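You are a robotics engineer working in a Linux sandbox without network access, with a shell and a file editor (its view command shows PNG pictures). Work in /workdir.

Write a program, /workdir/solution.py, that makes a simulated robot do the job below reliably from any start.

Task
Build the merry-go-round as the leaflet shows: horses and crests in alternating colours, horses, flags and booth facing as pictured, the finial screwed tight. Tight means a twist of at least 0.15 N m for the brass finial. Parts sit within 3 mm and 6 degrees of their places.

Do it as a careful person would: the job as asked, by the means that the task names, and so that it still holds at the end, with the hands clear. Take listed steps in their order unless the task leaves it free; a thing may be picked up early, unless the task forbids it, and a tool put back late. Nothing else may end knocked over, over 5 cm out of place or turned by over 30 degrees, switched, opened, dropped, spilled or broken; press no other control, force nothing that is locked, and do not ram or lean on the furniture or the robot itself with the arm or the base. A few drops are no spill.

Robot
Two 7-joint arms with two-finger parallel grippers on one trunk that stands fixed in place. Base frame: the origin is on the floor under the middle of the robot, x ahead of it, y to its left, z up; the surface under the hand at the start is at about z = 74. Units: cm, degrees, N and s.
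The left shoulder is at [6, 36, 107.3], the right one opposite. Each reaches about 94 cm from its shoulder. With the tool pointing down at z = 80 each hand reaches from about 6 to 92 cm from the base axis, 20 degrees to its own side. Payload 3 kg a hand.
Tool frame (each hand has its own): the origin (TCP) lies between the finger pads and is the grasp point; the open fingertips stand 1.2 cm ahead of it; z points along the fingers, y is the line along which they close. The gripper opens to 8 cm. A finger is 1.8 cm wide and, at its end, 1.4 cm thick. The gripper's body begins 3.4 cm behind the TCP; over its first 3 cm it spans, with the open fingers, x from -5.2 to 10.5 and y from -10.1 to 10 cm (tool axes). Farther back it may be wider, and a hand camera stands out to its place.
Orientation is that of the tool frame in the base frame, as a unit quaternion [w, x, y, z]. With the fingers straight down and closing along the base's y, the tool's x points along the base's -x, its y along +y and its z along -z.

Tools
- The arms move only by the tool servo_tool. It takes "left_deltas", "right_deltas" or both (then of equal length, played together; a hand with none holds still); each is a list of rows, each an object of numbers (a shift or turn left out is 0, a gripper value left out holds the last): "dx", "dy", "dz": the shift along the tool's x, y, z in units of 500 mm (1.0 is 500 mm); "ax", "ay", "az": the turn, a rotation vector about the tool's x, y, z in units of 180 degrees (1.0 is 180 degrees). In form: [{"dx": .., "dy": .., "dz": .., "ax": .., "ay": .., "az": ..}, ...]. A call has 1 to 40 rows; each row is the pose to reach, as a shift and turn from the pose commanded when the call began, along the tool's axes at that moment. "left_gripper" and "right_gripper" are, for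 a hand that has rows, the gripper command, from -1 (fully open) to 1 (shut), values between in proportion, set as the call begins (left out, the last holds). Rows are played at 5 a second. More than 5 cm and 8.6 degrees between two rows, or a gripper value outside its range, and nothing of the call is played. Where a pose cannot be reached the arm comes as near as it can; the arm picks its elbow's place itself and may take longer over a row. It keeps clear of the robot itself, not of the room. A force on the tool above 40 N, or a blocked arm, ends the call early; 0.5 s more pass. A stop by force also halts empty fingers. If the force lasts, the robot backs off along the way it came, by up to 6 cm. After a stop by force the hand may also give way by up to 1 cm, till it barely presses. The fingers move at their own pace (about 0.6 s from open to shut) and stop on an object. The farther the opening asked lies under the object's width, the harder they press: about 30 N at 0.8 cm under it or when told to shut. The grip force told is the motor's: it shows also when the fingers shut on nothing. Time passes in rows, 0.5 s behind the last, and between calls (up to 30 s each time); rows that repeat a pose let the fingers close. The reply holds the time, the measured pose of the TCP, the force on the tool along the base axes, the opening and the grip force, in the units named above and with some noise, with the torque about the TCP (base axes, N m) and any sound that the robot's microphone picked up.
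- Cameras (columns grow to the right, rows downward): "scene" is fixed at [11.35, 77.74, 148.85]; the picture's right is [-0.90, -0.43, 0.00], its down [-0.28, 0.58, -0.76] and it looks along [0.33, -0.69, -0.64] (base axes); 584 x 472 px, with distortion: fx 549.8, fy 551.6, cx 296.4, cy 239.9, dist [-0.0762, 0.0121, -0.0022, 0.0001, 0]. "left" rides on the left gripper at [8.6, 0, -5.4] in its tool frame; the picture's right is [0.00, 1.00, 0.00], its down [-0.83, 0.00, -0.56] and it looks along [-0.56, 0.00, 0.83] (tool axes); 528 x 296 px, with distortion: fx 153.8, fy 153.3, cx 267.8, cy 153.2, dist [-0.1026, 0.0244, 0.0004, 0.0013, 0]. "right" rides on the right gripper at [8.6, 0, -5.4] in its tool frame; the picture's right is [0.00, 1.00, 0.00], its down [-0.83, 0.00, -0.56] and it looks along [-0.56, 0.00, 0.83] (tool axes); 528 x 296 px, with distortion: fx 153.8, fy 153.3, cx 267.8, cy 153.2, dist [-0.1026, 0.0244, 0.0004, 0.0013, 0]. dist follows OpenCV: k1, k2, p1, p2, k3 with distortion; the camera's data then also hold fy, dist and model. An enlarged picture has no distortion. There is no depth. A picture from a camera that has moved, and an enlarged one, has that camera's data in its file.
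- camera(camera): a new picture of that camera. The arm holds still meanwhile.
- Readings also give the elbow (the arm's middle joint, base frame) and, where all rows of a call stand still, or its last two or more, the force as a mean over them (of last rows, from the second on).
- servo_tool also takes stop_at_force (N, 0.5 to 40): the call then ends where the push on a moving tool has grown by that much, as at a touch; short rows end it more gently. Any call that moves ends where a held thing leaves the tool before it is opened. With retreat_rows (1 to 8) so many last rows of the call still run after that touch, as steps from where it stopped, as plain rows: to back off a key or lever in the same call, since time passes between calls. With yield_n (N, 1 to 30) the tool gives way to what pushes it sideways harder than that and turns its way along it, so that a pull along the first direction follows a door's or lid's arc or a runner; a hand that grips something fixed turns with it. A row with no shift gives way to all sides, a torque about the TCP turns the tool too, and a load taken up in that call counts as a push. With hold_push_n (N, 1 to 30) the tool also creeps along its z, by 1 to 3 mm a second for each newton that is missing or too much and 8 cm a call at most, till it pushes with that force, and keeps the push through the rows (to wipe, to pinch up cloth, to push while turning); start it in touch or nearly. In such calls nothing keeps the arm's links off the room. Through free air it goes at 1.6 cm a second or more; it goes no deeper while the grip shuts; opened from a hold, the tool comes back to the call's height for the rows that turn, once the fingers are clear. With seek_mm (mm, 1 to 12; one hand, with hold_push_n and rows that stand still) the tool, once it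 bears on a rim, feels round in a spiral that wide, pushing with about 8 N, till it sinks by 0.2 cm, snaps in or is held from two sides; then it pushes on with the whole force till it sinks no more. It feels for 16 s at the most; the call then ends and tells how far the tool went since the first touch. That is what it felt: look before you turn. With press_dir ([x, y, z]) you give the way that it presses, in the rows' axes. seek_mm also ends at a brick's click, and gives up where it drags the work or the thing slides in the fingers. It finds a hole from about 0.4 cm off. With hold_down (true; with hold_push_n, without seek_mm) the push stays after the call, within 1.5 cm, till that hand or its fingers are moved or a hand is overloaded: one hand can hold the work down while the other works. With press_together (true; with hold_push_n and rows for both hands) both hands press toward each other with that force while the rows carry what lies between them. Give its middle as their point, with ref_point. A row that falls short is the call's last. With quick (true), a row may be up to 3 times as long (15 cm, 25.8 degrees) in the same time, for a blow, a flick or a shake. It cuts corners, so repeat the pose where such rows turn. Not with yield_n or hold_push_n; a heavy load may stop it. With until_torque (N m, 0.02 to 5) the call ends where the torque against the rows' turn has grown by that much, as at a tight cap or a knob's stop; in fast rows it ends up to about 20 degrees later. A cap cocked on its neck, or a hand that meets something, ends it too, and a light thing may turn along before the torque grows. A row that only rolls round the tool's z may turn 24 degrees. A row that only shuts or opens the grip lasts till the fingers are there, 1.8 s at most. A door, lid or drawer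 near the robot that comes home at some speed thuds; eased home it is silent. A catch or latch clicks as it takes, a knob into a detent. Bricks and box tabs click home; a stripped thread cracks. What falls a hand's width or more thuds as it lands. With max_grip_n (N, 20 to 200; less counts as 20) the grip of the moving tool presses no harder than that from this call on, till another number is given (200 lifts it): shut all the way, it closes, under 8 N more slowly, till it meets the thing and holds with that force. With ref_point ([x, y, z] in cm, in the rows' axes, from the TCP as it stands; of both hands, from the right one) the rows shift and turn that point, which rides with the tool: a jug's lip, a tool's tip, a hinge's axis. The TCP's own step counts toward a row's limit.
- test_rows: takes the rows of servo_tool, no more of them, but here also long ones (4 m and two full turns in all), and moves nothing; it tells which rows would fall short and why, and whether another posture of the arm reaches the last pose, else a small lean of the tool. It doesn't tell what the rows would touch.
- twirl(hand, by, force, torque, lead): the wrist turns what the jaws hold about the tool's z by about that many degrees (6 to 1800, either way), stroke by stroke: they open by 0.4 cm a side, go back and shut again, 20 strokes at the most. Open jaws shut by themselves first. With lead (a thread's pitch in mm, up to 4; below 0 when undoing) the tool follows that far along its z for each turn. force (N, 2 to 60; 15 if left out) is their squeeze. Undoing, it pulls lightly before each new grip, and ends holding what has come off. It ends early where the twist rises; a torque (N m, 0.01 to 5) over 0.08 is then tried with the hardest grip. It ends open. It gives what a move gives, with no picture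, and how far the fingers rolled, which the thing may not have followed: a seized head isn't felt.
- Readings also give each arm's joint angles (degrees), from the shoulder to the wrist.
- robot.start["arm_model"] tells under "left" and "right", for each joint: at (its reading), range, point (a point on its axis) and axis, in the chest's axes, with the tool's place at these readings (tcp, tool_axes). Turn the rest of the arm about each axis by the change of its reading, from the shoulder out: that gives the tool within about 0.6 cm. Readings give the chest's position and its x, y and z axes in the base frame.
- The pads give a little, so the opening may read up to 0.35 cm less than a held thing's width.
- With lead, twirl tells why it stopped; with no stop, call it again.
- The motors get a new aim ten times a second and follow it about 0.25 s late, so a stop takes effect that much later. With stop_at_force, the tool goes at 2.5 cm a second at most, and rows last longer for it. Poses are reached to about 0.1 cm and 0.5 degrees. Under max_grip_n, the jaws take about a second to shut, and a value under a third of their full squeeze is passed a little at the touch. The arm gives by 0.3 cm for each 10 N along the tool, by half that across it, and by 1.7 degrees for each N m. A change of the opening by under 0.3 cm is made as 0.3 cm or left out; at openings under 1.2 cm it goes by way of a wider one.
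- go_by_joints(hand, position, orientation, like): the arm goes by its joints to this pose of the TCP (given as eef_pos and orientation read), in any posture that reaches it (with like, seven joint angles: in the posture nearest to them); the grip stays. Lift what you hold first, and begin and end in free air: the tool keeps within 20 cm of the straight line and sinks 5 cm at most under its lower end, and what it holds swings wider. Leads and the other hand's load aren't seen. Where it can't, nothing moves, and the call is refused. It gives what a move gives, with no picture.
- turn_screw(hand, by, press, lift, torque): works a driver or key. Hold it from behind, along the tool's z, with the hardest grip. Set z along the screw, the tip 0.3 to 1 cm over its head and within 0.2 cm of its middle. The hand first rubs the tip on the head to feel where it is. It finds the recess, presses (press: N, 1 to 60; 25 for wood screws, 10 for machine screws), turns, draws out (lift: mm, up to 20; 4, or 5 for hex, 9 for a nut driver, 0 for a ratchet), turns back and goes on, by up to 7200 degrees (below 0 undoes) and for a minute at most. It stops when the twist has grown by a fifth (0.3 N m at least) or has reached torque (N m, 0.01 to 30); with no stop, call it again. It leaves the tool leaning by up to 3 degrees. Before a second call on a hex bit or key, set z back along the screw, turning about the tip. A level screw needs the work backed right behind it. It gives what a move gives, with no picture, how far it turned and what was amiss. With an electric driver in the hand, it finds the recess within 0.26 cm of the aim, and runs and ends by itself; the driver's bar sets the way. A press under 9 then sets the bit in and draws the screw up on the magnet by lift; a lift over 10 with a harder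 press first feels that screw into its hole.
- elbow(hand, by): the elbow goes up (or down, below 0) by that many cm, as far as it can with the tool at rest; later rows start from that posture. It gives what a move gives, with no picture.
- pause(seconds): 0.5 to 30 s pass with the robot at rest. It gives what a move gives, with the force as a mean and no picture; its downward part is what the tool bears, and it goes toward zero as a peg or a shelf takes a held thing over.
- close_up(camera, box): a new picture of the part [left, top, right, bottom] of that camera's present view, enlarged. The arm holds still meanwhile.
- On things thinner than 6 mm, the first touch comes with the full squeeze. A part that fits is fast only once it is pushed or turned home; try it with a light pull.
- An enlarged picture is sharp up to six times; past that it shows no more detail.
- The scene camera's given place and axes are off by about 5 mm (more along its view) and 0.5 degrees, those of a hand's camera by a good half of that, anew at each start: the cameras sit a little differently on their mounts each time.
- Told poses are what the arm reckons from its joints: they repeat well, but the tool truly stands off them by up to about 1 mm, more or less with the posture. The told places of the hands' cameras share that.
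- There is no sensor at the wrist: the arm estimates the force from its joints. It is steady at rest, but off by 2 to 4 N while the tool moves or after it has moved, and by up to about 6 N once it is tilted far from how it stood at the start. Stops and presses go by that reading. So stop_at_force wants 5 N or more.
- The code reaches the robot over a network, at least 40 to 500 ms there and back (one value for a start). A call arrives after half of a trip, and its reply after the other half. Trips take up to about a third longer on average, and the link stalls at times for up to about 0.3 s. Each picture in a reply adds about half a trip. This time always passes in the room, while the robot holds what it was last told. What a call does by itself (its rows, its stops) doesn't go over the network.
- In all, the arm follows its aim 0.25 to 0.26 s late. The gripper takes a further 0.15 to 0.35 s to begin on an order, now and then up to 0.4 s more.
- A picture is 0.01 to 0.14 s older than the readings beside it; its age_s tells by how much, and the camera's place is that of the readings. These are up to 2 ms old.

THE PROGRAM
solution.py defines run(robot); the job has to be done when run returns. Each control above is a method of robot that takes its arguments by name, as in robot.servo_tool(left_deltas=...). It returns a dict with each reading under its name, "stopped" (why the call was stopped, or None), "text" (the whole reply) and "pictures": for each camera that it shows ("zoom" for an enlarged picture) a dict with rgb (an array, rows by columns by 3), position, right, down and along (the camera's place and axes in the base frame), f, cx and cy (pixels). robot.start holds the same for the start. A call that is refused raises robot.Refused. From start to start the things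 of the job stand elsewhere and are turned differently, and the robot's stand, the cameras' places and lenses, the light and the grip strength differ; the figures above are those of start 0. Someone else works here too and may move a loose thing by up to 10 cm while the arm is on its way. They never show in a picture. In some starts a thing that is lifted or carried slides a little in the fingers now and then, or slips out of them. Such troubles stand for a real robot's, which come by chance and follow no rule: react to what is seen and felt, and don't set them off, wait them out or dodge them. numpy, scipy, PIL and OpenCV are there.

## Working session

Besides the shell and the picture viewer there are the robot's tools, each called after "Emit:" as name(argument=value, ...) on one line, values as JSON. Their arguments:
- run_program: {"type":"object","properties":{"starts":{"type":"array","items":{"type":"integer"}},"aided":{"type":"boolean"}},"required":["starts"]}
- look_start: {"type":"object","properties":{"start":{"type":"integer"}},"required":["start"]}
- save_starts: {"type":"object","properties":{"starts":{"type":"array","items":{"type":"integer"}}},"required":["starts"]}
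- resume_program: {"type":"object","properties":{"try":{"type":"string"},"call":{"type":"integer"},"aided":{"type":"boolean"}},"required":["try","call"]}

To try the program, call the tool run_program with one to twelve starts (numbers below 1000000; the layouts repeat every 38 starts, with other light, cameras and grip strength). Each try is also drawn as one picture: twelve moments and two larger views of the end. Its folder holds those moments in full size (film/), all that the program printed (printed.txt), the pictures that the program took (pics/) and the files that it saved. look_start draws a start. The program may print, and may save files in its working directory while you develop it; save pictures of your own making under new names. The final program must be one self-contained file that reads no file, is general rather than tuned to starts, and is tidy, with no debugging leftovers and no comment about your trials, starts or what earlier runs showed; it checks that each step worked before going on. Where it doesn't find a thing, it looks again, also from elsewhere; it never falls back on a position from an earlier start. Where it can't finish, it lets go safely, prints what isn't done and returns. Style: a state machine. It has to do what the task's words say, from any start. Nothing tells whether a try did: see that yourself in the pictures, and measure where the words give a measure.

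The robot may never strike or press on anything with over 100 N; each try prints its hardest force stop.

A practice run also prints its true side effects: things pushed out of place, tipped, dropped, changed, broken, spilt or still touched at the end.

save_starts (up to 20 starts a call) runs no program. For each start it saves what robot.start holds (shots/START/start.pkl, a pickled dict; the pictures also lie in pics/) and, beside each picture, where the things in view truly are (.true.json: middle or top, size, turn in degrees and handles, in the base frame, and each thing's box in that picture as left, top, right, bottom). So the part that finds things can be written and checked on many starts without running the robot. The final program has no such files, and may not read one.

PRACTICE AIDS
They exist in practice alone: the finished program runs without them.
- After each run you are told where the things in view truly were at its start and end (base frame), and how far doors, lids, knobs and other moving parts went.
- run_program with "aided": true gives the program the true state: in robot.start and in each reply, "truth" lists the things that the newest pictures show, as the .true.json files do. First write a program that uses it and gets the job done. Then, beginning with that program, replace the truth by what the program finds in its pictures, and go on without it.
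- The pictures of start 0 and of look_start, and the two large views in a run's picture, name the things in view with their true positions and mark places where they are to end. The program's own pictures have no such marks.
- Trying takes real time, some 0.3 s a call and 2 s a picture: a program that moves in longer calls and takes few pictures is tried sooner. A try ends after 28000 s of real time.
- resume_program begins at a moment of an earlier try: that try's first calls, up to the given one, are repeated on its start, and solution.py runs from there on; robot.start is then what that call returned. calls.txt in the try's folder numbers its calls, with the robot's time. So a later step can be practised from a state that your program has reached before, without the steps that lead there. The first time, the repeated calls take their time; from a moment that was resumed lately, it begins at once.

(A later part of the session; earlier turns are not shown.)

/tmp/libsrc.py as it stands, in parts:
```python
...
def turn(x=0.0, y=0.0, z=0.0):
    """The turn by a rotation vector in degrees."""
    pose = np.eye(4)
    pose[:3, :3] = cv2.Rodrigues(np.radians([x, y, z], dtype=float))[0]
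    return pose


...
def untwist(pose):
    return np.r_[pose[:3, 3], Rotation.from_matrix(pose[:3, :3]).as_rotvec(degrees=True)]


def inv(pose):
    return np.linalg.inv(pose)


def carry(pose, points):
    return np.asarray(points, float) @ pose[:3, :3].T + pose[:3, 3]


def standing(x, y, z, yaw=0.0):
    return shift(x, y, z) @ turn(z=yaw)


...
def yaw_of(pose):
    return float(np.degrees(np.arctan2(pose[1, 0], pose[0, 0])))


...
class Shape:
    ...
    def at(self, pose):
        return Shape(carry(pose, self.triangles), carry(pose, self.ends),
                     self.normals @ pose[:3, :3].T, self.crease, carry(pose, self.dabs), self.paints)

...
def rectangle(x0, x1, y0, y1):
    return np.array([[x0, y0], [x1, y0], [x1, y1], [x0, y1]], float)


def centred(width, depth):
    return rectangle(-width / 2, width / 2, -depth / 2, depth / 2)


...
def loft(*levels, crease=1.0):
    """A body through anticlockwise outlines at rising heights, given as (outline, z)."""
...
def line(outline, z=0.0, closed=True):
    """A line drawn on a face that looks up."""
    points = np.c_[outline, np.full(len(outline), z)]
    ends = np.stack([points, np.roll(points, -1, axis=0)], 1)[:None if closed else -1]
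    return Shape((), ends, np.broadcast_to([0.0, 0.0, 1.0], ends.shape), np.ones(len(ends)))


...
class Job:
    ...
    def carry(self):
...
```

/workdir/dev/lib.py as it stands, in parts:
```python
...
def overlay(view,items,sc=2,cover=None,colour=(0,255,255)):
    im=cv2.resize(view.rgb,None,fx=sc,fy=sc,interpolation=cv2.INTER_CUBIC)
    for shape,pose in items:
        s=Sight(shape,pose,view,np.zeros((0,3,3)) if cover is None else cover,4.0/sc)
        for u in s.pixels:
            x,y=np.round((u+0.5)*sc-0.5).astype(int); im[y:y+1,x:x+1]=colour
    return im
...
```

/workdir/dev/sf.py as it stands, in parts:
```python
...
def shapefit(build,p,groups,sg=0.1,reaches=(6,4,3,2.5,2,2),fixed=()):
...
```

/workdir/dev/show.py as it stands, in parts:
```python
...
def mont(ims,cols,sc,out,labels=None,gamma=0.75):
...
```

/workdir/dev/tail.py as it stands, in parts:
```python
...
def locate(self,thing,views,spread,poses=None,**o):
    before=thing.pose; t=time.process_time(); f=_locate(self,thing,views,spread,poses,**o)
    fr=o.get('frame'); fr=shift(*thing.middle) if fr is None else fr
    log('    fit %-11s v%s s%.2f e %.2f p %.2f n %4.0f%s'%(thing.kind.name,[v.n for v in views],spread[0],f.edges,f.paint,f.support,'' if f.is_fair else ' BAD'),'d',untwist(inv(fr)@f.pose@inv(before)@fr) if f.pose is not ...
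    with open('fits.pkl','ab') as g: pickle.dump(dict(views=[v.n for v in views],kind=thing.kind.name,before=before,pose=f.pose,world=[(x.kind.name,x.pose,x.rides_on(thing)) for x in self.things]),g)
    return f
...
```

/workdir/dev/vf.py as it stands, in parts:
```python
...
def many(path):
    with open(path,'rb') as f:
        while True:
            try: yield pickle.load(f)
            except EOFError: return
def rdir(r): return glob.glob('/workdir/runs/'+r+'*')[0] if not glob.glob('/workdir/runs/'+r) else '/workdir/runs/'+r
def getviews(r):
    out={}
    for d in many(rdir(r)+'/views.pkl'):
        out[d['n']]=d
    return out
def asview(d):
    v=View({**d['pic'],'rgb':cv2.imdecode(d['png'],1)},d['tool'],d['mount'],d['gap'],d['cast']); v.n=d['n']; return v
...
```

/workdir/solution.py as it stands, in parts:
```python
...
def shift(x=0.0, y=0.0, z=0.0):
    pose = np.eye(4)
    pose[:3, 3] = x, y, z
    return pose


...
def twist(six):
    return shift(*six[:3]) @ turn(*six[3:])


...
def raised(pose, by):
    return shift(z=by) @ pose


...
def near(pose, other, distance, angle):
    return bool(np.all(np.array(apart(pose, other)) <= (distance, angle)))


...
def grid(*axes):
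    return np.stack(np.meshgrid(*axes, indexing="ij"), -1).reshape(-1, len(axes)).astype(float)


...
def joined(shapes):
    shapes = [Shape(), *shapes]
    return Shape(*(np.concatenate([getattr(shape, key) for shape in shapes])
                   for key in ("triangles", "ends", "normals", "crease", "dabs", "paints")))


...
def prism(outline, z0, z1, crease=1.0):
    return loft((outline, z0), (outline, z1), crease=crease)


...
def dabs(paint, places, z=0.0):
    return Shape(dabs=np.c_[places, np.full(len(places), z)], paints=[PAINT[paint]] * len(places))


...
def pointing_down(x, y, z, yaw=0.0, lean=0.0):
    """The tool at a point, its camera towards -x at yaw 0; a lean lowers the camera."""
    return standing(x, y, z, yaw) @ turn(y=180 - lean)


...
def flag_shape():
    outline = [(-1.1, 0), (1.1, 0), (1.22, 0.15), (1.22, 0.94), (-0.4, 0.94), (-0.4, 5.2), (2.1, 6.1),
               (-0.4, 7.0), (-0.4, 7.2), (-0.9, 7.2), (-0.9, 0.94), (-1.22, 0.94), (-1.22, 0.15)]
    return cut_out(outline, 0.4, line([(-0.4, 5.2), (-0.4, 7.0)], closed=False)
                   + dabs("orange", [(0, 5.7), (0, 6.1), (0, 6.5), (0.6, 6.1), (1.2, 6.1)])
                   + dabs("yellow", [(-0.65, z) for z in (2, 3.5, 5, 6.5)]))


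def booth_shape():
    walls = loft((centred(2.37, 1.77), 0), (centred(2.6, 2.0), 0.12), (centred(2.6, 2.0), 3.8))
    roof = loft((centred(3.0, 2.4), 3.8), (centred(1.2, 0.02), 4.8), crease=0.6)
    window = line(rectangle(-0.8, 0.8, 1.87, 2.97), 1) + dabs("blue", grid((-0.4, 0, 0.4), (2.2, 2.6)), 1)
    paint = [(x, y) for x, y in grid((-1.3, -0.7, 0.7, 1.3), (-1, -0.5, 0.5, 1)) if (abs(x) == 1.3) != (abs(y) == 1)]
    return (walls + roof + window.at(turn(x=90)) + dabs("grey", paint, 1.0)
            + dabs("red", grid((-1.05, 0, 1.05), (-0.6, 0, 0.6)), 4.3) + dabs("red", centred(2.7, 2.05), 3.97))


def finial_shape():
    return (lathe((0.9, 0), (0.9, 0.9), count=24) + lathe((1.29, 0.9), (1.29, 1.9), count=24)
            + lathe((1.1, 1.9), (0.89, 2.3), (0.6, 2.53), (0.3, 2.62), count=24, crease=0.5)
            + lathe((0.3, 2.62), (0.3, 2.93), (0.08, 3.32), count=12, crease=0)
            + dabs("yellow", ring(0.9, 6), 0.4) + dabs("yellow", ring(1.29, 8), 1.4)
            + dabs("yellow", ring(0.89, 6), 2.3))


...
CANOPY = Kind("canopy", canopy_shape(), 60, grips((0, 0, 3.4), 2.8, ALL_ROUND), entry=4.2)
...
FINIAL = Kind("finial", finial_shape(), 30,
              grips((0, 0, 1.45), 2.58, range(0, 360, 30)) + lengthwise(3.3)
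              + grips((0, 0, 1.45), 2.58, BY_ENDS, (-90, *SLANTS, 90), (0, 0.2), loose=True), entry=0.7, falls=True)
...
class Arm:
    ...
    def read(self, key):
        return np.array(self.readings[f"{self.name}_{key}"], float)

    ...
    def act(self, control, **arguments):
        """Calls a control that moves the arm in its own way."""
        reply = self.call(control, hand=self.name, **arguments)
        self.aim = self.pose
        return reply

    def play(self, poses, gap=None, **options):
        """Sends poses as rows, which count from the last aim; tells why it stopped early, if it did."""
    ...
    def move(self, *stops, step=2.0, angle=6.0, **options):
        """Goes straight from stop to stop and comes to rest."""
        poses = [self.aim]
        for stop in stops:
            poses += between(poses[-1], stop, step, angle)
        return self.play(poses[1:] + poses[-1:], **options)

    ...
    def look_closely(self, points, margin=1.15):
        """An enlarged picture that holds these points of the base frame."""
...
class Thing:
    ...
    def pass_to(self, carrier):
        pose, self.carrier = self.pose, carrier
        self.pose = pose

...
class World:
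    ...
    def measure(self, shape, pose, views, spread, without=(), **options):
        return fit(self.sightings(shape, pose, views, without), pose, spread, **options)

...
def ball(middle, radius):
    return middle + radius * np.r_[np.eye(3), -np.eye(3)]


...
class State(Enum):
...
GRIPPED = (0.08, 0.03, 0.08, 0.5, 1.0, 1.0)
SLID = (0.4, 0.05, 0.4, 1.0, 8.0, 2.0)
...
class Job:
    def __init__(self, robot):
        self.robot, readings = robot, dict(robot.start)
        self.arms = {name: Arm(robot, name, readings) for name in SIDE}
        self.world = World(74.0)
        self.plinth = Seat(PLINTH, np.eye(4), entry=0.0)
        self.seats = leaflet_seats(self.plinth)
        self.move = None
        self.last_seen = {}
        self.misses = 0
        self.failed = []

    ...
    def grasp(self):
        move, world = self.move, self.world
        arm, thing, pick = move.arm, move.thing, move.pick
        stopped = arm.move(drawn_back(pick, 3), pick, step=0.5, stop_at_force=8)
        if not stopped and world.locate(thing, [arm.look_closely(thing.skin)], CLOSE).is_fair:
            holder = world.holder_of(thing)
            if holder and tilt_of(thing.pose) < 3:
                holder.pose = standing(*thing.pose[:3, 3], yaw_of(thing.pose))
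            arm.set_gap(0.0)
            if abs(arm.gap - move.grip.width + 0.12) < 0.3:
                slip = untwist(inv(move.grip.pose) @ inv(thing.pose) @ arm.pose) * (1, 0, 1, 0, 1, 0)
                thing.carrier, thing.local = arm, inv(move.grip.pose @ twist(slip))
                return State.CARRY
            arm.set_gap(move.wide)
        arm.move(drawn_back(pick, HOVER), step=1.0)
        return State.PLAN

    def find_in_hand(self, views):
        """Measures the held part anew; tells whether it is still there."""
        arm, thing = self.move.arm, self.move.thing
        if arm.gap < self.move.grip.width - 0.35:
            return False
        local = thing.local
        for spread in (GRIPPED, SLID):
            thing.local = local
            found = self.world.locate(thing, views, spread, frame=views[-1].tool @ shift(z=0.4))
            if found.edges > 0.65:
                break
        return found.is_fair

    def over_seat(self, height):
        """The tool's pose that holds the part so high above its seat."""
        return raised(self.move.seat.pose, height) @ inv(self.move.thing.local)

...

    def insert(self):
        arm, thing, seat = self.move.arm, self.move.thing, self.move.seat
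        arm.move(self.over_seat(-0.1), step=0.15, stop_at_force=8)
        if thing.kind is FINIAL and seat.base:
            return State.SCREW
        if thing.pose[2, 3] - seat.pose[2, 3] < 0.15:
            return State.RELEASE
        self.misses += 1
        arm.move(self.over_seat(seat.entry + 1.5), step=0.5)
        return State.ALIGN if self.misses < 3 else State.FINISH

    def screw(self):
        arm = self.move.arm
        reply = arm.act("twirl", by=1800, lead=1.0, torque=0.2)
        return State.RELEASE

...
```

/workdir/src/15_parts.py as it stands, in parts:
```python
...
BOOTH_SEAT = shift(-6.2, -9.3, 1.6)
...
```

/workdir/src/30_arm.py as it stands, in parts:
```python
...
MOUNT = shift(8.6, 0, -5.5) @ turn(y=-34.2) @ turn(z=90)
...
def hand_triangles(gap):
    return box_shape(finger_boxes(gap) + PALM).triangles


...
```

```bash
cd /workdir; grep -n "fit booth\|gap [12]" runs/016_start1/log.txt | cut -c1-150 | head -24; python dev/vf.py 016 403 407 411 415 426 433
```

```text
13:    fit booth       v[403] s0.60 e 0.85 p 0.92 n  241 d [  -0.07    0.01   -0.05    0.09   -0.06 -179.88]  0.3s
19:    fit booth       v[407] s0.60 e 0.79 p 0.86 n  260 d [ -0.03   0.03   0.05  -0.23   0.29 179.97]  0.2s
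25:    fit booth       v[411] s0.60 e 0.84 p 0.91 n  241 d [-0.05  0.01 -0.05 -0.39 -0.07  0.01]  0.2s
28:    fit booth       v[413] s0.20 e 0.94 p 0.63 n  126 d [-0.    0.    0.05  0.02  0.18 -0.41]  0.1s
29:  #414 servo_tool r rows 3 t 869 pos [ 53.26 -34.15  77.35] F [ 0.3  1.4 -0.7] gap 1.96 J [  7  24  -4 141   6  15 -95]  
31:  #415 servo_tool r rows 7 t 871 pos [ 53.24 -34.1   78.55] F [1.  1.4 0.6] gap 1.96 J [  9  22  -6 141   7  17 -96]  
32:  #416 servo_tool r rows 5 t 873 pos [ 53.23 -34.17  80.3 ] F [-1.1  0.7  0.8] gap 1.96 J [ 10  19  -7 142   6  19 -95]  
33:    fit booth       v[417] s0.08 e 0.78 p 0.56 n  220 d [-0.01 -0.    0.   -0.16  0.22  0.35]  0.1s
34:  #418 servo_tool r rows 20 t 878 pos [ 70.58 -34.77  80.09] F [ 0.6  0.9 -1.3] gap 1.96 J [ 27  43 -27 104  29  40  13]  
36:    fit booth       v[419] s0.08 e 0.79 p 0.50 n  192 d [ 0.    0.    0.01 -0.11  0.3   0.04]  0.1s
37:  #420 servo_tool r rows 6 t 880 pos [ 70.58 -34.89  78.16] F [-1.2  1.  -0.5] gap 1.96 J [ 26  45 -26 103  29  38  13]  
38:    fit booth       v[421] s0.08 e 0.87 p 0.55 n  196 d [ 0.01  0.   -0.   -0.12 -0.19 -0.21]  0.1s
39:  #422 servo_tool r rows 2 t 881 pos [ 70.57 -34.9   77.85] F [ 0.1  0.  -1.3] gap 1.96 J [ 26  46 -26 103  30  38  13]  
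41:  #423 servo_tool r rows 5 t 883 pos [ 70.58 -34.89  77.49] F [ 0.3 -0.2 -1.2] gap 1.96 J [ 26  46 -26 102  30  38  12]  
43:  #424 servo_tool r rows 3 t 884 pos [ 70.58 -34.89  77.49] F [ 0.3 -0.2 -1.1] gap 2.97 J [ 26  46 -26 102  30  38  12]  
44:  #425 servo_tool r rows 10 t 887 pos [ 70.61 -34.89  83.45] F [-0.1  1.5 -1.4] gap 2.97 J [ 29  40 -30 104  27  43  14]  
46:    fit booth       v[426] s0.60 e 0.87 p 0.84 n  198 d [ 0.1  -0.07 -0.11  0.16  0.09  0.61]  0.1s
50:    fit booth       v[428] s0.60 e 0.80 p 0.86 n  259 d [  -0.05   -0.08   -0.07    0.07    1.05 -179.8 ]  0.3s
55:    fit booth       v[431] s0.60 e 0.78 p 0.89 n  323 d [-0.08 -0.21  0.01 -0.05 -0.15 -0.1 ]  0.2s
58:    fit booth       v[433] s0.20 e 0.77 p 0.52 n  342 d [-0.02  0.05  0.02 -0.11  0.03 -0.43]  0.1s
59:  #434 servo_tool r rows 3 t 906 pos [ 70.74 -34.92  77.33] F [-0.3  1.  -1.4] gap 2.55 J [ 53  80 -66  83  46  72 104]  
61:  #435 servo_tool r rows 7 t 908 pos [ 70.73 -34.98  78.47] F [-0.1  0.  -2.4] gap 2.55 J [ 53  79 -66  84  45  73 104]  
62:  #436 servo_tool r rows 5 t 910 pos [ 70.78 -35.02  80.31] F [ 0.5  1.4 -2.4] gap 2.55 J [ 54  78 -67  84  44  74 104]  
63:    fit booth       v[437] s0.08 e 0.73 p 0.49 n  325 d [-0.02 -0.01 -0.01 -0.16 -0.27  0.4 ]  0.1sTraceback (most recent call last):
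  File "/workdir/dev/vf.py", line 21, in <module>
    n=int(a.rstrip('rb')); v=asview(V[n]); fs=[f for f in F if n in f['views']]; items=[]
                                    ~^^^
KeyError: 415
```

```bash
cd /workdir/dev; cat > b5.py <<'E'
from sf import *
def booth(p):
    walls = loft((centred(p['w']-2*p['c'],p['d']-2*p['c']), 0), (centred(p['w'],p['d']), p['ch']), (centred(p['w'],p['d']), p['h']))
    roof = loft((centred(p['rw'],p['rd']), p['h']), (centred(p['ridge'], 0.02), p['top']), crease=0.6)
    return walls+roof+line(rectangle(-p['ww'],p['ww'],p['w0'],p['w1']),p['d']/2).at(turn(x=90))
p=dict(w=2.6,d=2.,c=.1,ch=.12,h=3.8,rw=3.,rd=2.4,ridge=1.2,top=4.8,ww=.8,w0=1.87,w1=2.97)
V=getviews('016'); F=list(many(rdir('016')+'/fits.pkl'))
def grp(ns,last):
    pose=[f for f in F if last in f['views'] and f['kind']=='booth'][-1]['pose']; pose=standing(*pose[:2,3],74.7,yaw_of(pose))
    vs=[asview(V[n]) for n in ns]; return [(v,carry(v.tool,hand_triangles(v.gap))) for v in vs],pose,(.2,.2,.05,.2,.2,2)
groups=[grp((403,407,411,413),413),grp((426,428,431,433),433)]
q,P=shapefit(booth,p,groups,fixed=('w','d'))
q,P=shapefit(booth,p,groups)
mont([overlay(v,[(booth(q),P[i])],1.5,c)[::-1,::-1] for i in (0,1) for v,c in groups[i][0]],2,1,'/workdir/pics/a.png')
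E
python b5.py
```

```text
e 0.695 c=0.208(68) ch=0.066(21) h=3.754(21) rw=2.986(9) rd=2.405(6) ridge=1.162(16) top=4.749(21) ww=0.805(6) w0=1.861(21) w1=2.936(21)
e 0.696 w=2.586(6) d=2.021(6) c=0.213(68) ch=0.068(21) h=3.752(21) rw=2.981(9) rd=2.398(7) ridge=1.168(16) top=4.748(21) ww=0.803(5) w0=1.860(22) w1=2.934(21)
```

View /workdir/pics/a.png

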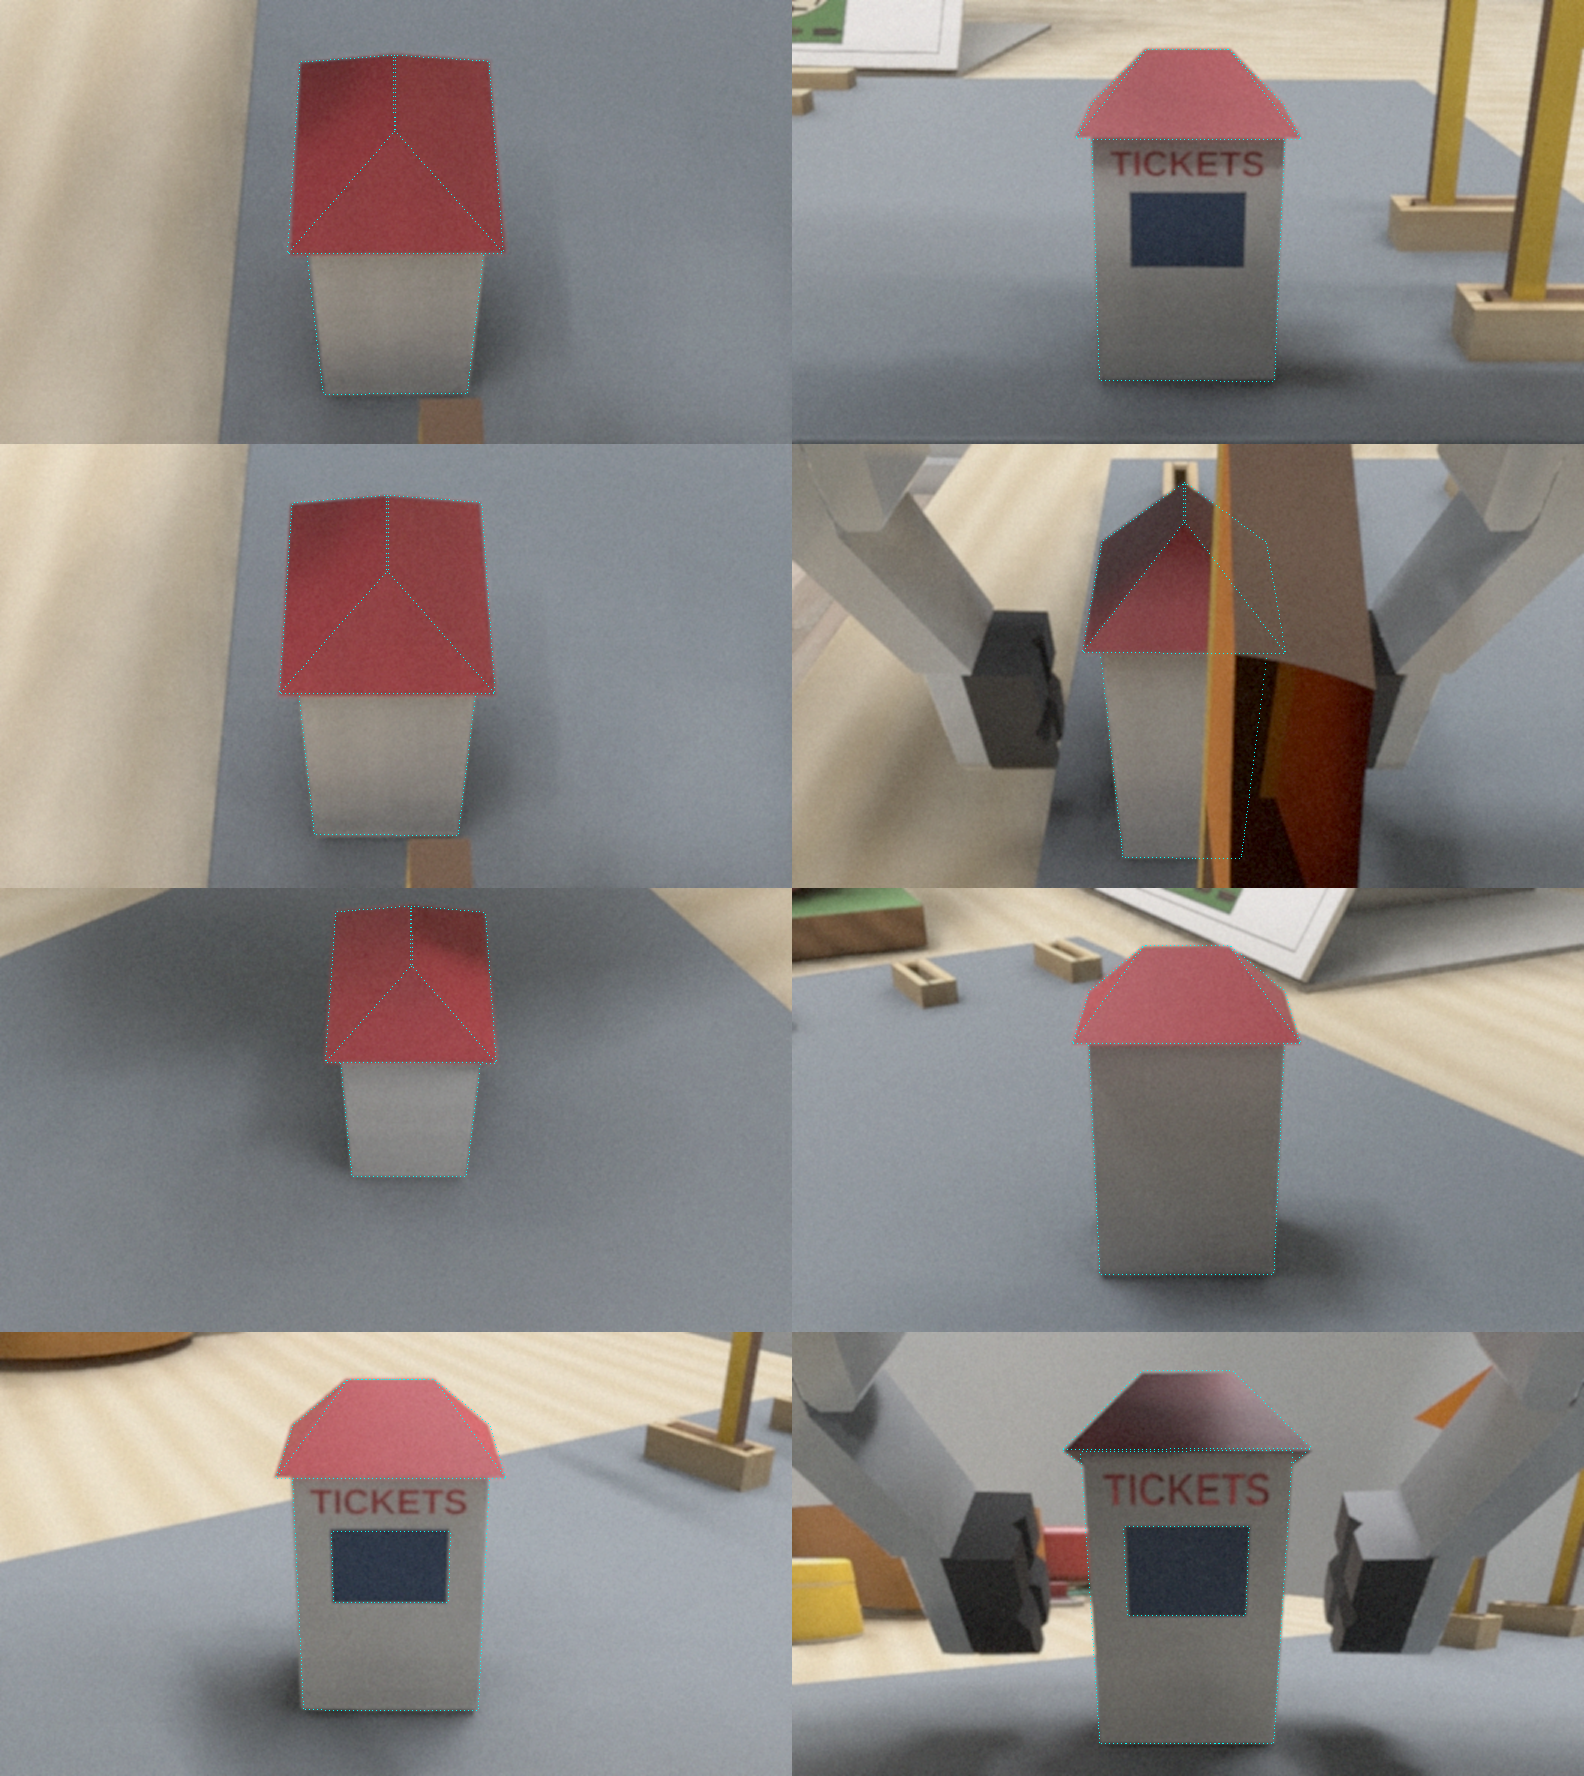

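```bash
cd /workdir/dev; cat > b6.py <<'E'
from st import *
F=list(many(rdir('016')+'/fits.pkl')); V=getviews('016')
for f in F:
    n=f['views'][-1]
    if n>=431 and f['kind']=='booth': print(n,'booth',untwist(inv(V[n]['tool'])@f['pose'])[:3],f['pose'][:3,3],'tilt',f['pose'][:2,2]*57.3,'yaw %.1f'%yaw_of(f['pose']),'tool',V[n]['tool'][:3,3])
    if n>=431 and f['kind']=='plinth': print(n,'   seat',(f['pose']@BOOTH_SEAT)[:3,3],f['pose'][:2,2]*57.3,'yaw %.1f'%yaw_of(f['pose']))
print(untwist(inv(MOUNT)@V[433]['mount']))
E
python b6.py; cd ..;  python dev/vf.py 016 439 441 447 453r
```

```text
431 booth [ 0.98 -0.01  8.52] [ 70.68 -35.08  74.64] tilt [-0.29 -0.45] yaw 150.7 tool [ 72.31 -32.17  82.54]
433 booth [ 1.19 -0.01  2.38] [ 70.66 -35.03  74.66] tilt [-0.27 -0.34] yaw 150.3 tool [ 70.74 -34.92  77.32]
437 booth [1.16 0.   2.38] [ 70.71 -35.16  77.66] tilt [-0.4   0.04] yaw 150.6 tool [ 70.78 -35.02  80.31]
439 booth [ 1.18 -0.01  2.39] [56.53  4.68 79.17] tilt [ 0.64 -0.23] yaw -93.5 tool [56.37  4.69 81.83]
439    seat [56.61  4.49 75.52] [0.35 0.25] yaw -92.6
441 booth [ 1.25 -0.01  2.35] [56.47  4.47 77.04] tilt [ 1.24 -0.3 ] yaw -92.6 tool [56.39  4.49 79.7 ]
441    seat [56.63  4.49 75.54] [ 0.35 -0.05] yaw -92.9
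445 booth [ 1.25 -0.02  2.35] [56.72  4.42 77.98] tilt [ 0.27 -0.18] yaw -93.1 tool [56.61  4.45 80.64]
445    seat [56.62  4.51 75.54] [0.29 0.2 ] yaw -92.7
447 booth [ 1.27 -0.02  2.34] [56.59  4.48 77.19] tilt [0.46 0.32] yaw -92.7 tool [56.49  4.53 79.85]
447    seat [56.66  4.52 75.56] [ 0.18 -0.1 ] yaw -92.9
451 booth [ 1.28 -0.01  2.34] [56.66  4.54 78.02] tilt [ 0.21 -0.28] yaw -93.2 tool [56.56  4.56 80.68]
451    seat [56.64  4.49 75.55] [0.29 0.15] yaw -92.7
453 booth [ 1.31 -0.01  2.32] [56.61  4.45 77.14] tilt [0.48 0.3 ] yaw -92.6 tool [56.55  4.49 79.8 ]
453    seat [56.66  4.47 75.58] [ 0.27 -0.04] yaw -92.9
[ 0.04 -0.15  0.61 -0.09  0.16  0.06]
```

View /workdir/pics/a.png

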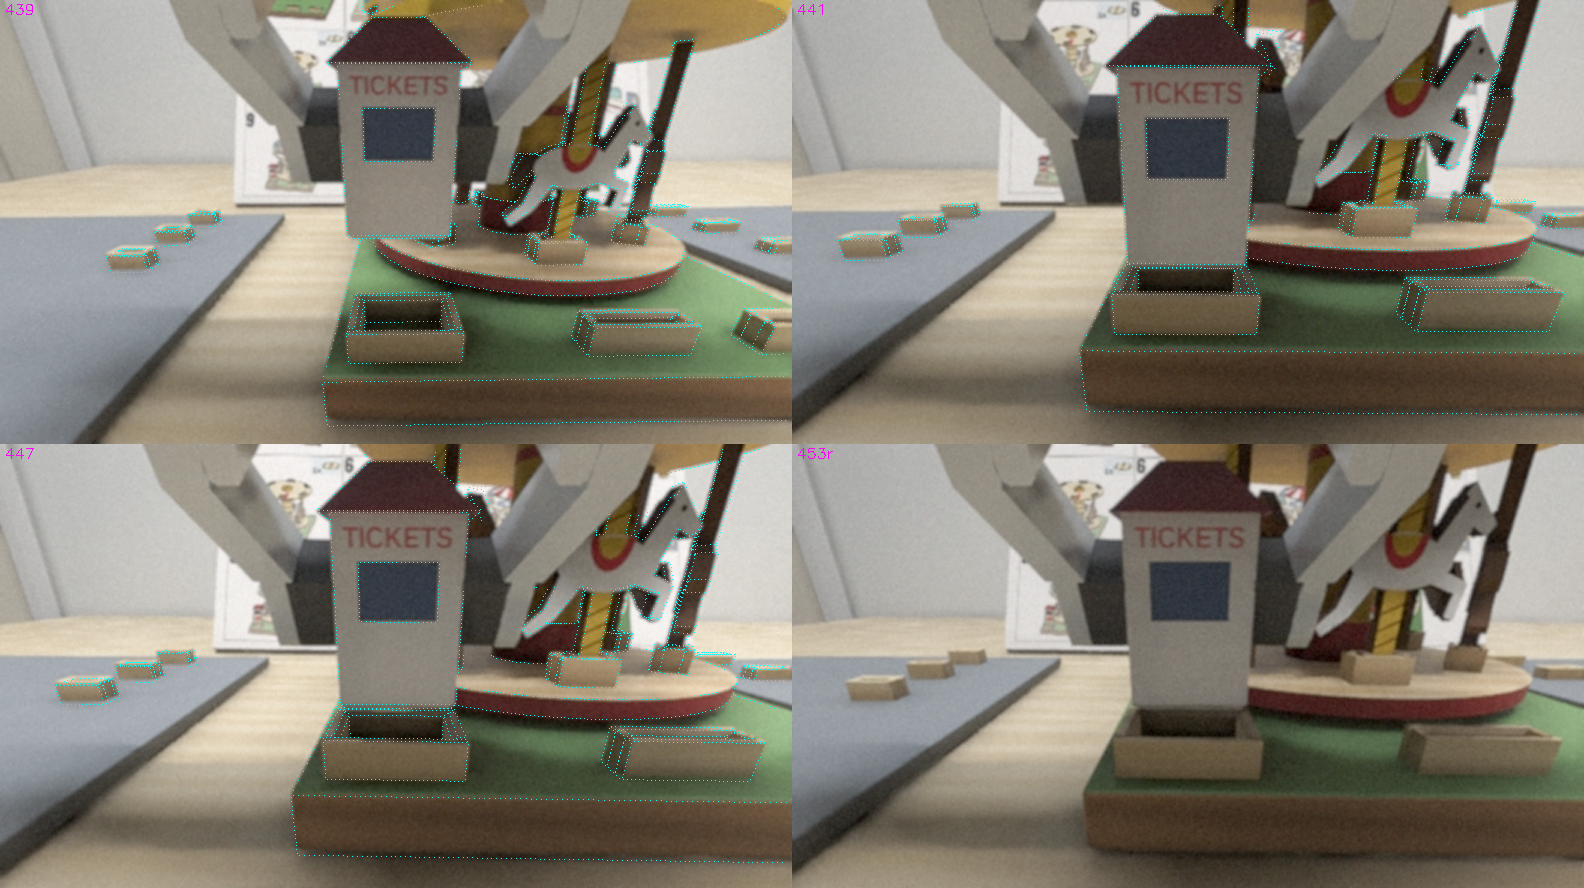

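```bash
cd /workdir; cat > dev/ed.py <<'E'
def sub(f,a,b):
    f='/workdir/src/'+[x for x in __import__('os').listdir('/workdir/src') if x.startswith(str(f))][0]
    s=open(f).read(); assert s.count(a)==1,(s.count(a),a); open(f,'w').write(s.replace(a,b))
def between_(f,a,b,new):
    f='/workdir/src/'+[x for x in __import__('os').listdir('/workdir/src') if x.startswith(str(f))][0]
    s=open(f).read(); i=s.index(a); j=s.index(b,i+1); open(f,'w').write(s[:i]+new+s[j:])
E
cd dev; python - <<'E'
from ed import *
between_(15,'def booth_shape','def finial_shape','''def booth_shape():
    body = prism(centred(2.6, 2.0), 0, 3.75) + loft((centred(3.0, 2.4), 3.75), (centred(1.2, 0.02), 4.75), crease=0.6)
    pane = grid((-0.5, 0, 0.5), (2.1, 2.4, 2.7))
    window = line(rectangle(-0.8, 0.8, 1.85, 2.95), 1) + dabs("blue", pane, 1)
    walls = dabs("grey", pane, -1) + dabs("grey", [(0, 1)], 1) + joined(
        dabs("grey", pane[::2], side).at(turn(y=90)) for side in (-1.3, 1.3))
    return (body + (window + walls).at(turn(x=90))
            + dabs("red", grid((-1.05, 0, 1.05), (-0.6, 0, 0.6)), 4.25) + dabs("red", centred(2.7, 2.05), 3.92))


''')
sub(15,'(-1.1, 0), (1.1, 0), (1.22, 0.15), (1.22, 0.94)','(-1.1, 0), (1.1, 0), (1.2, 0.1), (1.2, 0.94)')
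sub(15,'(-1.22, 0.94), (-1.22, 0.15)','(-1.2, 0.94), (-1.2, 0.1)')
between_(60,'    def insert(self):','    def screw','''    def height(self):
        return self.move.thing.pose[2, 3] - self.move.seat.pose[2, 3]

    def push_down(self):
        """Lowers the part, going on from wherever a bevel has nudged it, until it is home or stuck."""
        arm, last = self.move.arm, np.inf
        while 0.12 < self.height() < last - 0.08:
            last = self.height()
            arm.move(raised(arm.aim, -last - 0.1), step=0.15, stop_at_force=8)

    def insert(self):
        arm, thing, seat = self.move.arm, self.move.thing, self.move.seat
        self.push_down()
        if thing.kind is FINIAL and seat.base:
            return State.SCREW
        if self.height() > 0.2 and seat.base:
            arm.play([arm.aim] * 3, hold_push_n=9, seek_mm=3, press_dir=(-arm.aim[2, :3]).tolist())
            self.push_down()
        if self.height() < 0.2:
            return State.RELEASE
        self.misses += 1
        arm.move(self.over_seat(seat.entry + 1.5), step=0.5)
        return State.ALIGN if self.misses < 3 else State.FINISH

''')
between_(60,'        local = thing.local\n','    def over_seat','''        for spread in (GRIPPED, SLID):
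            thing.local = self.held
            found = self.world.locate(thing, views, spread, frame=views[-1].tool @ shift(z=0.4))
            if found.edges > 0.65:
                break
        if not near(self.held, thing.local, 0.2, 3):
            self.held = thing.local
        return found.is_fair

''')
sub(60,'''                thing.carrier, thing.local = arm, inv(move.grip.pose @ twist(slip))
''','''                self.held = inv(move.grip.pose @ twist(slip))
                thing.carrier, thing.local = arm, self.held
''')
sub(60,'''        self.misses = 0
        self.failed''','''        self.misses, self.held = 0, None
        self.failed''')
E
cd ..; cat > dev/h1.py <<'E'
def hook(job,state):
    arm=job.move.arm; th=job.move.thing; home=arm.aim.copy(); seat=job.move.seat
    for k in range(7):
        r=arm.act("twirl", by=360, lead=1.0, torque=0.2); print(r['clock'],r['stopped'],r['right_eef_pos'],r['right_torque'],r['right_finger_gap'],r['right_joint angles'],r['text'].split('chest axes')[0].split('clock')[0],r['text'].split('chest axes')[1][55:])
        th.pass_to(None)
        v=arm.look_closely(np.r_[th.skin,ball(seat.pose[:3,3],2)]); f=job.world.locate(th,[v],(.1,.1,.2,.3,.3,.1)); c=job.world.measure(CANOPY.shape,seat.base.thing.pose,[v],(.1,.1,.1,.3,.3,2),[seat.base.thing])
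        print('   finial',th.pose[:3,3],'%.2f'%f.edges,'canopy',c.pose[:3,3],yaw_of(c.pose),'%.2f'%c.edges)
        if r['stopped'] or r['strokes']==0 or r['fingers rolled']<300: break
        arm.move(pointing_down(home[0,3],home[1,3],th.pose[2,3]+1.85,yaw_of(arm.aim)-180),step=.2)
    return State.RELEASE
E
cat src/*.py dev/tail.py > solution.py
```

```text
(no output)
```

Emit:
resume_program(try="015_start1", call=396, aided=true)

```text
start 1: the program ran to its end; ended at 1229 s after 154 calls; force stops 0; side effects: none; picture: runs/017_start1/film.png
truly, at the start (base frame, cm): fairground plinth middle [63.9, -2.1, 76.9], turned -93.0 degrees; round platform middle [72.3, 34.4, 75.8], turned 74.0 degrees; carousel horse middle [58.2, 37.4, 78.6], turned -90.0 degrees; carousel horse middle [53.0, 30.4, 78.6], turned -90.0 degrees; carousel horse middle [75.2, 18.5, 78.6], turned -90.0 degrees; carousel horse middle [53.0, 37.4, 78.6], turned -90.0 degrees; carousel horse middle [70.6, 18.5, 78.6], turned -90.0 degrees; carousel horse middle [66.0, 18.5, 78.6], turned -90.0 degrees; centre column middle [54.9, -28.7, 80.3], turned -87.0 degrees; upper deck middle [73.0, -36.9, 75.5], turned 151.0 degrees; painted crest middle [52.5, -20.2, 76.3], turned -87.0 degrees; painted crest middle [57.1, -20.0, 76.3], turned -87.0 degrees; painted crest middle [66.3, -19.5, 76.3], turned -87.0 degrees; painted crest middle [61.7, -19.7, 76.3], turned -87.0 degrees; painted crest middle [70.9, -19.2, 76.3], turned -87.0 degrees; painted crest middle [75.4, -19.0, 76.3], turned -87.0 degrees
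truly, at the end (base frame, cm): fairground plinth middle [63.9, -2.1, 76.9], turned -93.0 degrees; round platform middle [65.6, -2.2, 77.3], turned 87.0 degrees; carousel horse middle [68.5, 2.4, 80.7], turned 147.0 degrees; carousel horse middle [63.1, 2.6, 80.7], turned -153.0 degrees; carousel horse middle [68.1, -6.9, 80.7], turned 27.0 degrees; carousel horse middle [62.8, -6.8, 80.7], turned -33.0 degrees; carousel horse middle [60.2, -2.0, 80.7], turned -93.0 degrees; carousel horse middle [71.0, -2.3, 80.7], turned 87.0 degrees; centre column middle [65.6, -2.2, 84.0], turned -96.0 degrees; upper deck middle [65.6, -2.2, 85.6], turned 144.0 degrees; painted crest middle [59.0, -1.5, 86.9], turned 84.0 degrees; painted crest middle [61.6, -7.6, 86.9], turned 144.0 degrees; painted crest middle [68.3, -8.4, 86.9], turned -156.0 degrees; painted crest middle [72.4, -2.9, 86.9], turned -96.0 degrees; painted crest middle [69.6, 3.3, 86.9], turned 144.0 degrees; painted crest middle [62.9, 4.0, 86.9], turned 24.0 degrees
777.2 None [65.32, -2.03, 91.23] [-0.11, -0.06, -0.13] 4.03 [40.2, 33.2, -11.6, 96.3, 6.0, 49.7, 31.0]  ingers rolled: 360.0
strokes: 4
   finial [65.53 -2.18 89.2 ] 0.49 canopy [65.62 -2.18 85.15] -93.88407786777867 0.70
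808.0 None [65.5, -2.21, 90.99] [0.07, 0.04, -0.17] 3.94 [32.8, 33.8, -3.9, 94.6, 3.3, 51.8, 32.5]  ingers rolled: 360.0
strokes: 4
   finial [65.49 -2.19 89.11] 0.65 canopy [65.57 -2.18 85.15] -95.24926704279201 0.70
838.2 None [65.47, -2.15, 90.75] [-0.05, -0.09, 0.13] 3.94 [30.0, 33.8, -0.4, 94.7, 0.3, 51.4, 34.6]  ingers rolled: 360.0
strokes: 4
   finial [65.49 -2.16 88.99] 0.59 canopy [65.57 -2.16 85.16] -95.23223446055275 0.71
868.5 None [65.49, -2.17, 90.79] [-0.05, 0.2, 0.04] 3.94 [28.1, 33.7, 1.7, 94.9, -0.9, 51.1, 35.3]  ingers rolled: 360.0
strokes: 4
   finial [65.48 -2.17 88.88] 0.63 canopy [65.57 -2.16 85.14] -94.94959916945436 0.69
898.7 None [65.51, -2.15, 90.65] [-0.14, -0.21, 0.03] 3.94 [27.4, 34.1, 2.6, 94.4, -1.8, 51.7, 36.4]  ingers rolled: 360.0
strokes: 4
   finial [65.47 -2.16 88.81] 0.69 canopy [65.58 -2.16 85.16] -95.07242446657456 0.70
929.3 None [65.55, -2.17, 90.6] [-0.26, 0.12, 0.15] 3.94 [26.7, 34.2, 3.3, 94.4, -2.0, 51.6, 36.4]  ingers rolled: 360.0
strokes: 4
   finial [65.46 -2.18 88.71] 0.66 canopy [65.59 -2.17 85.15] -95.49499297695046 0.72
963.8 None [65.58, -2.12, 90.53] [-0.03, -0.14, 0.05] 3.94 [26.9, 34.4, 3.2, 94.3, -2.3, 51.6, 36.1]  ingers rolled: 360.0
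strokes: 4
   finial [65.46 -2.15 88.72] 0.70 canopy [65.59 -2.16 85.16] -95.24397455890747 0.71
seated 20 attempts [1, 1, 1, 1, 1, 1, 1, 1, 1, 1, 1, 1, 1, 1, 2, 1, 3, 4, 2, 3] calls 550 real 550 cpu 46
```

```bash
cd /workdir; python dev/sl.py 017 30; grep -n "twirl" runs/017_start1/log.txt | cut -c1-200; ls runs/017_start1/st | tr '\n' ' '
```

```text
== 017_start1
 [ finial v398 e0.49 p0.67] [ finial v401 e0.65 p0.75] [ finial v404 e0.59 p0.70] [ finial v407 e0.63 p0.70] [CHE plinth v420 e0.60 p0.83 TRUE  0.03 0.16 -0.04 y-2.2] [CHE canopy v420 e0.62 p0.82]
#420 booth r REST y93>-30: [APP booth v422 e0.79 p0.79 d[ -0.03 -0.03 -0.01 -0.17 0.03 -179.9 ]]
#422 booth r y3>-5 l35>35: [ALI plinth v434 e0.56 p0.57] [ALI booth v436 e0.64 p0.52] [ALI booth v436 e0.65 p0.52] [ALI plinth v436 e0.48 p0.41] [CHE plinth v442 e0.53 p0.66]
#442 booth l y-3>-3 l31>30: <INS #458 STOP stopped in row 6 (left hand):> <INS #459 STOP stopped in row 4 (left hand):> <INS #460 STOP stopped in row 3 (left hand):> <INS #467 STOP stopped in row 4 (left hand):> <INS #468 STOP stopped in row 5 (left hand):> <INS #469 STOP stopped in row 3 (left hand):> <INS #476 STOP stopped in row 6 (left hand):> <INS #477 STOP stopped in row 5 (left hand):> <INS #478 STOP stopped in row 3 (left hand):>
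#482 booth r y-3>-3 l30>30: [ALI plinth v493 e0.53 p0.50] [ALI plinth v495 e0.49 p0.46] <INS #497 STOP stopped in row 7 (right hand)> <INS #498 STOP stopped in row 5 (right hand)> <INS #499 STOP stopped in row 3 (right hand)> [CHE plinth v503 e0.52 p0.83]
#503 flag r y5>-3 l45>45: [APP flag v505 e0.65 p0.99 d[ 0.52 -0.11 0.04 0.36 0.11 -1.31]]
#505 flag r y3>-3 l40>40: [GRA flag v509 e0.51 p0.93] [ALI plinth v515 e0.57 p0.47] [ALI plinth v517 e0.56 p0.50] <INS #519 STOP stopped in row 8 (right hand)> <INS #520 STOP stopped in row 5 (right hand)> <INS #521 STOP stopped in row 3 (right hand)> [CHE plinth v524 e0.57 p0.59] [CHE flag v524 e0.59 p0.99 d[ 0.04 -0.18 0.14 -2.74 -0.63 0.5 ]]
#524 flag r y4>-3 l40>40: [APP flag v526 e0.69 p0.99 d[ 0.71 -0.05 0.01 -0.04 0.42 1.42]]
#526 flag r y6>-3 l40>40: [GRA flag v530 e0.56 p0.80 d[-0.24 0. 0.04 -0.08 -0.05 0.15]] [CAR flag v534 e0.55 p0.93] [CAR flag v534 e0.77 p0.93 d[-0.12 -0.02 0.12 -0.13 4.02 0.05]] [ALI plinth v536 e0.60 p0.67] [ALI plinth v538 e0.54 p0.62] [CHE plinth v544 e0.53 p0.52] [CHE flag v544 e0.65 p0.99] STRAIGHTEN [CHE plinth v550 e0.53 p0.58] [CHE flag v550 e0.60 p0.99 d[ 0. -0.16 -0.08 2.9 0.07 -0.87]] INSPECT FINISH
1:  #397 twirl r rows 0 t 777 pos [65.32 -2.03 91.23] F [-0.7  1.8  0.4] gap 4.03 J [ 40  33 -12  96   6  50  31]  fingers rolled: 360.0 strokes: 4
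4:  #400 twirl r rows 0 t 808 pos [65.5  -2.21 90.99] F [-0.7  1.   0.3] gap 3.94 J [33 34 -4 95  3 52 32]  fingers rolled: 360.0 strokes: 4
7:  #403 twirl r rows 0 t 838 pos [65.47 -2.15 90.75] F [-0.3  1.3 -0.7] gap 3.94 J [30 34  0 95  0 51 35]  fingers rolled: 360.0 strokes: 4
10:  #406 twirl r rows 0 t 868 pos [65.49 -2.17 90.79] F [1.2 0.5 0.2] gap 3.94 J [28 34  2 95 -1 51 35]  fingers rolled: 360.0 strokes: 4
13:  #409 twirl r rows 0 t 899 pos [65.51 -2.15 90.65] F [-0.9  1.2 -1.8] gap 3.94 J [27 34  3 94 -2 52 36]  fingers rolled: 360.0 strokes: 4
16:  #412 twirl r rows 0 t 929 pos [65.55 -2.17 90.6 ] F [-0.3  0.7 -1.5] gap 3.94 J [27 34  3 94 -2 52 36]  fingers rolled: 360.0 strokes: 4
19:  #415 twirl r rows 0 t 964 pos [65.58 -2.12 90.53] F [-0.4  1.8 -1.9] gap 3.94 J [27 34  3 94 -2 52 36]  fingers rolled: 360.0 strokes: 4
0420_PLAN.pkl 0422_PLAN.pkl 0429_CARRY.pkl 0433_ALIGN.pkl 0442_PLAN.pkl 0449_CARRY.pkl 0453_ALIGN.pkl 0462_ALIGN.pkl 0471_ALIGN.pkl 0482_PLAN.pkl 0488_CARRY.pkl 0492_ALIGN.pkl 0503_PLAN.pkl 0505_PLAN.pkl 0510_CARRY.pkl 0514_ALIGN.pkl 0524_PLAN.pkl 0526_PLAN.pkl 0531_CARRY.pkl 0535_ALIGN.pkl 0550_INSPECT.pkl 0550_PLAN.pkl 
```

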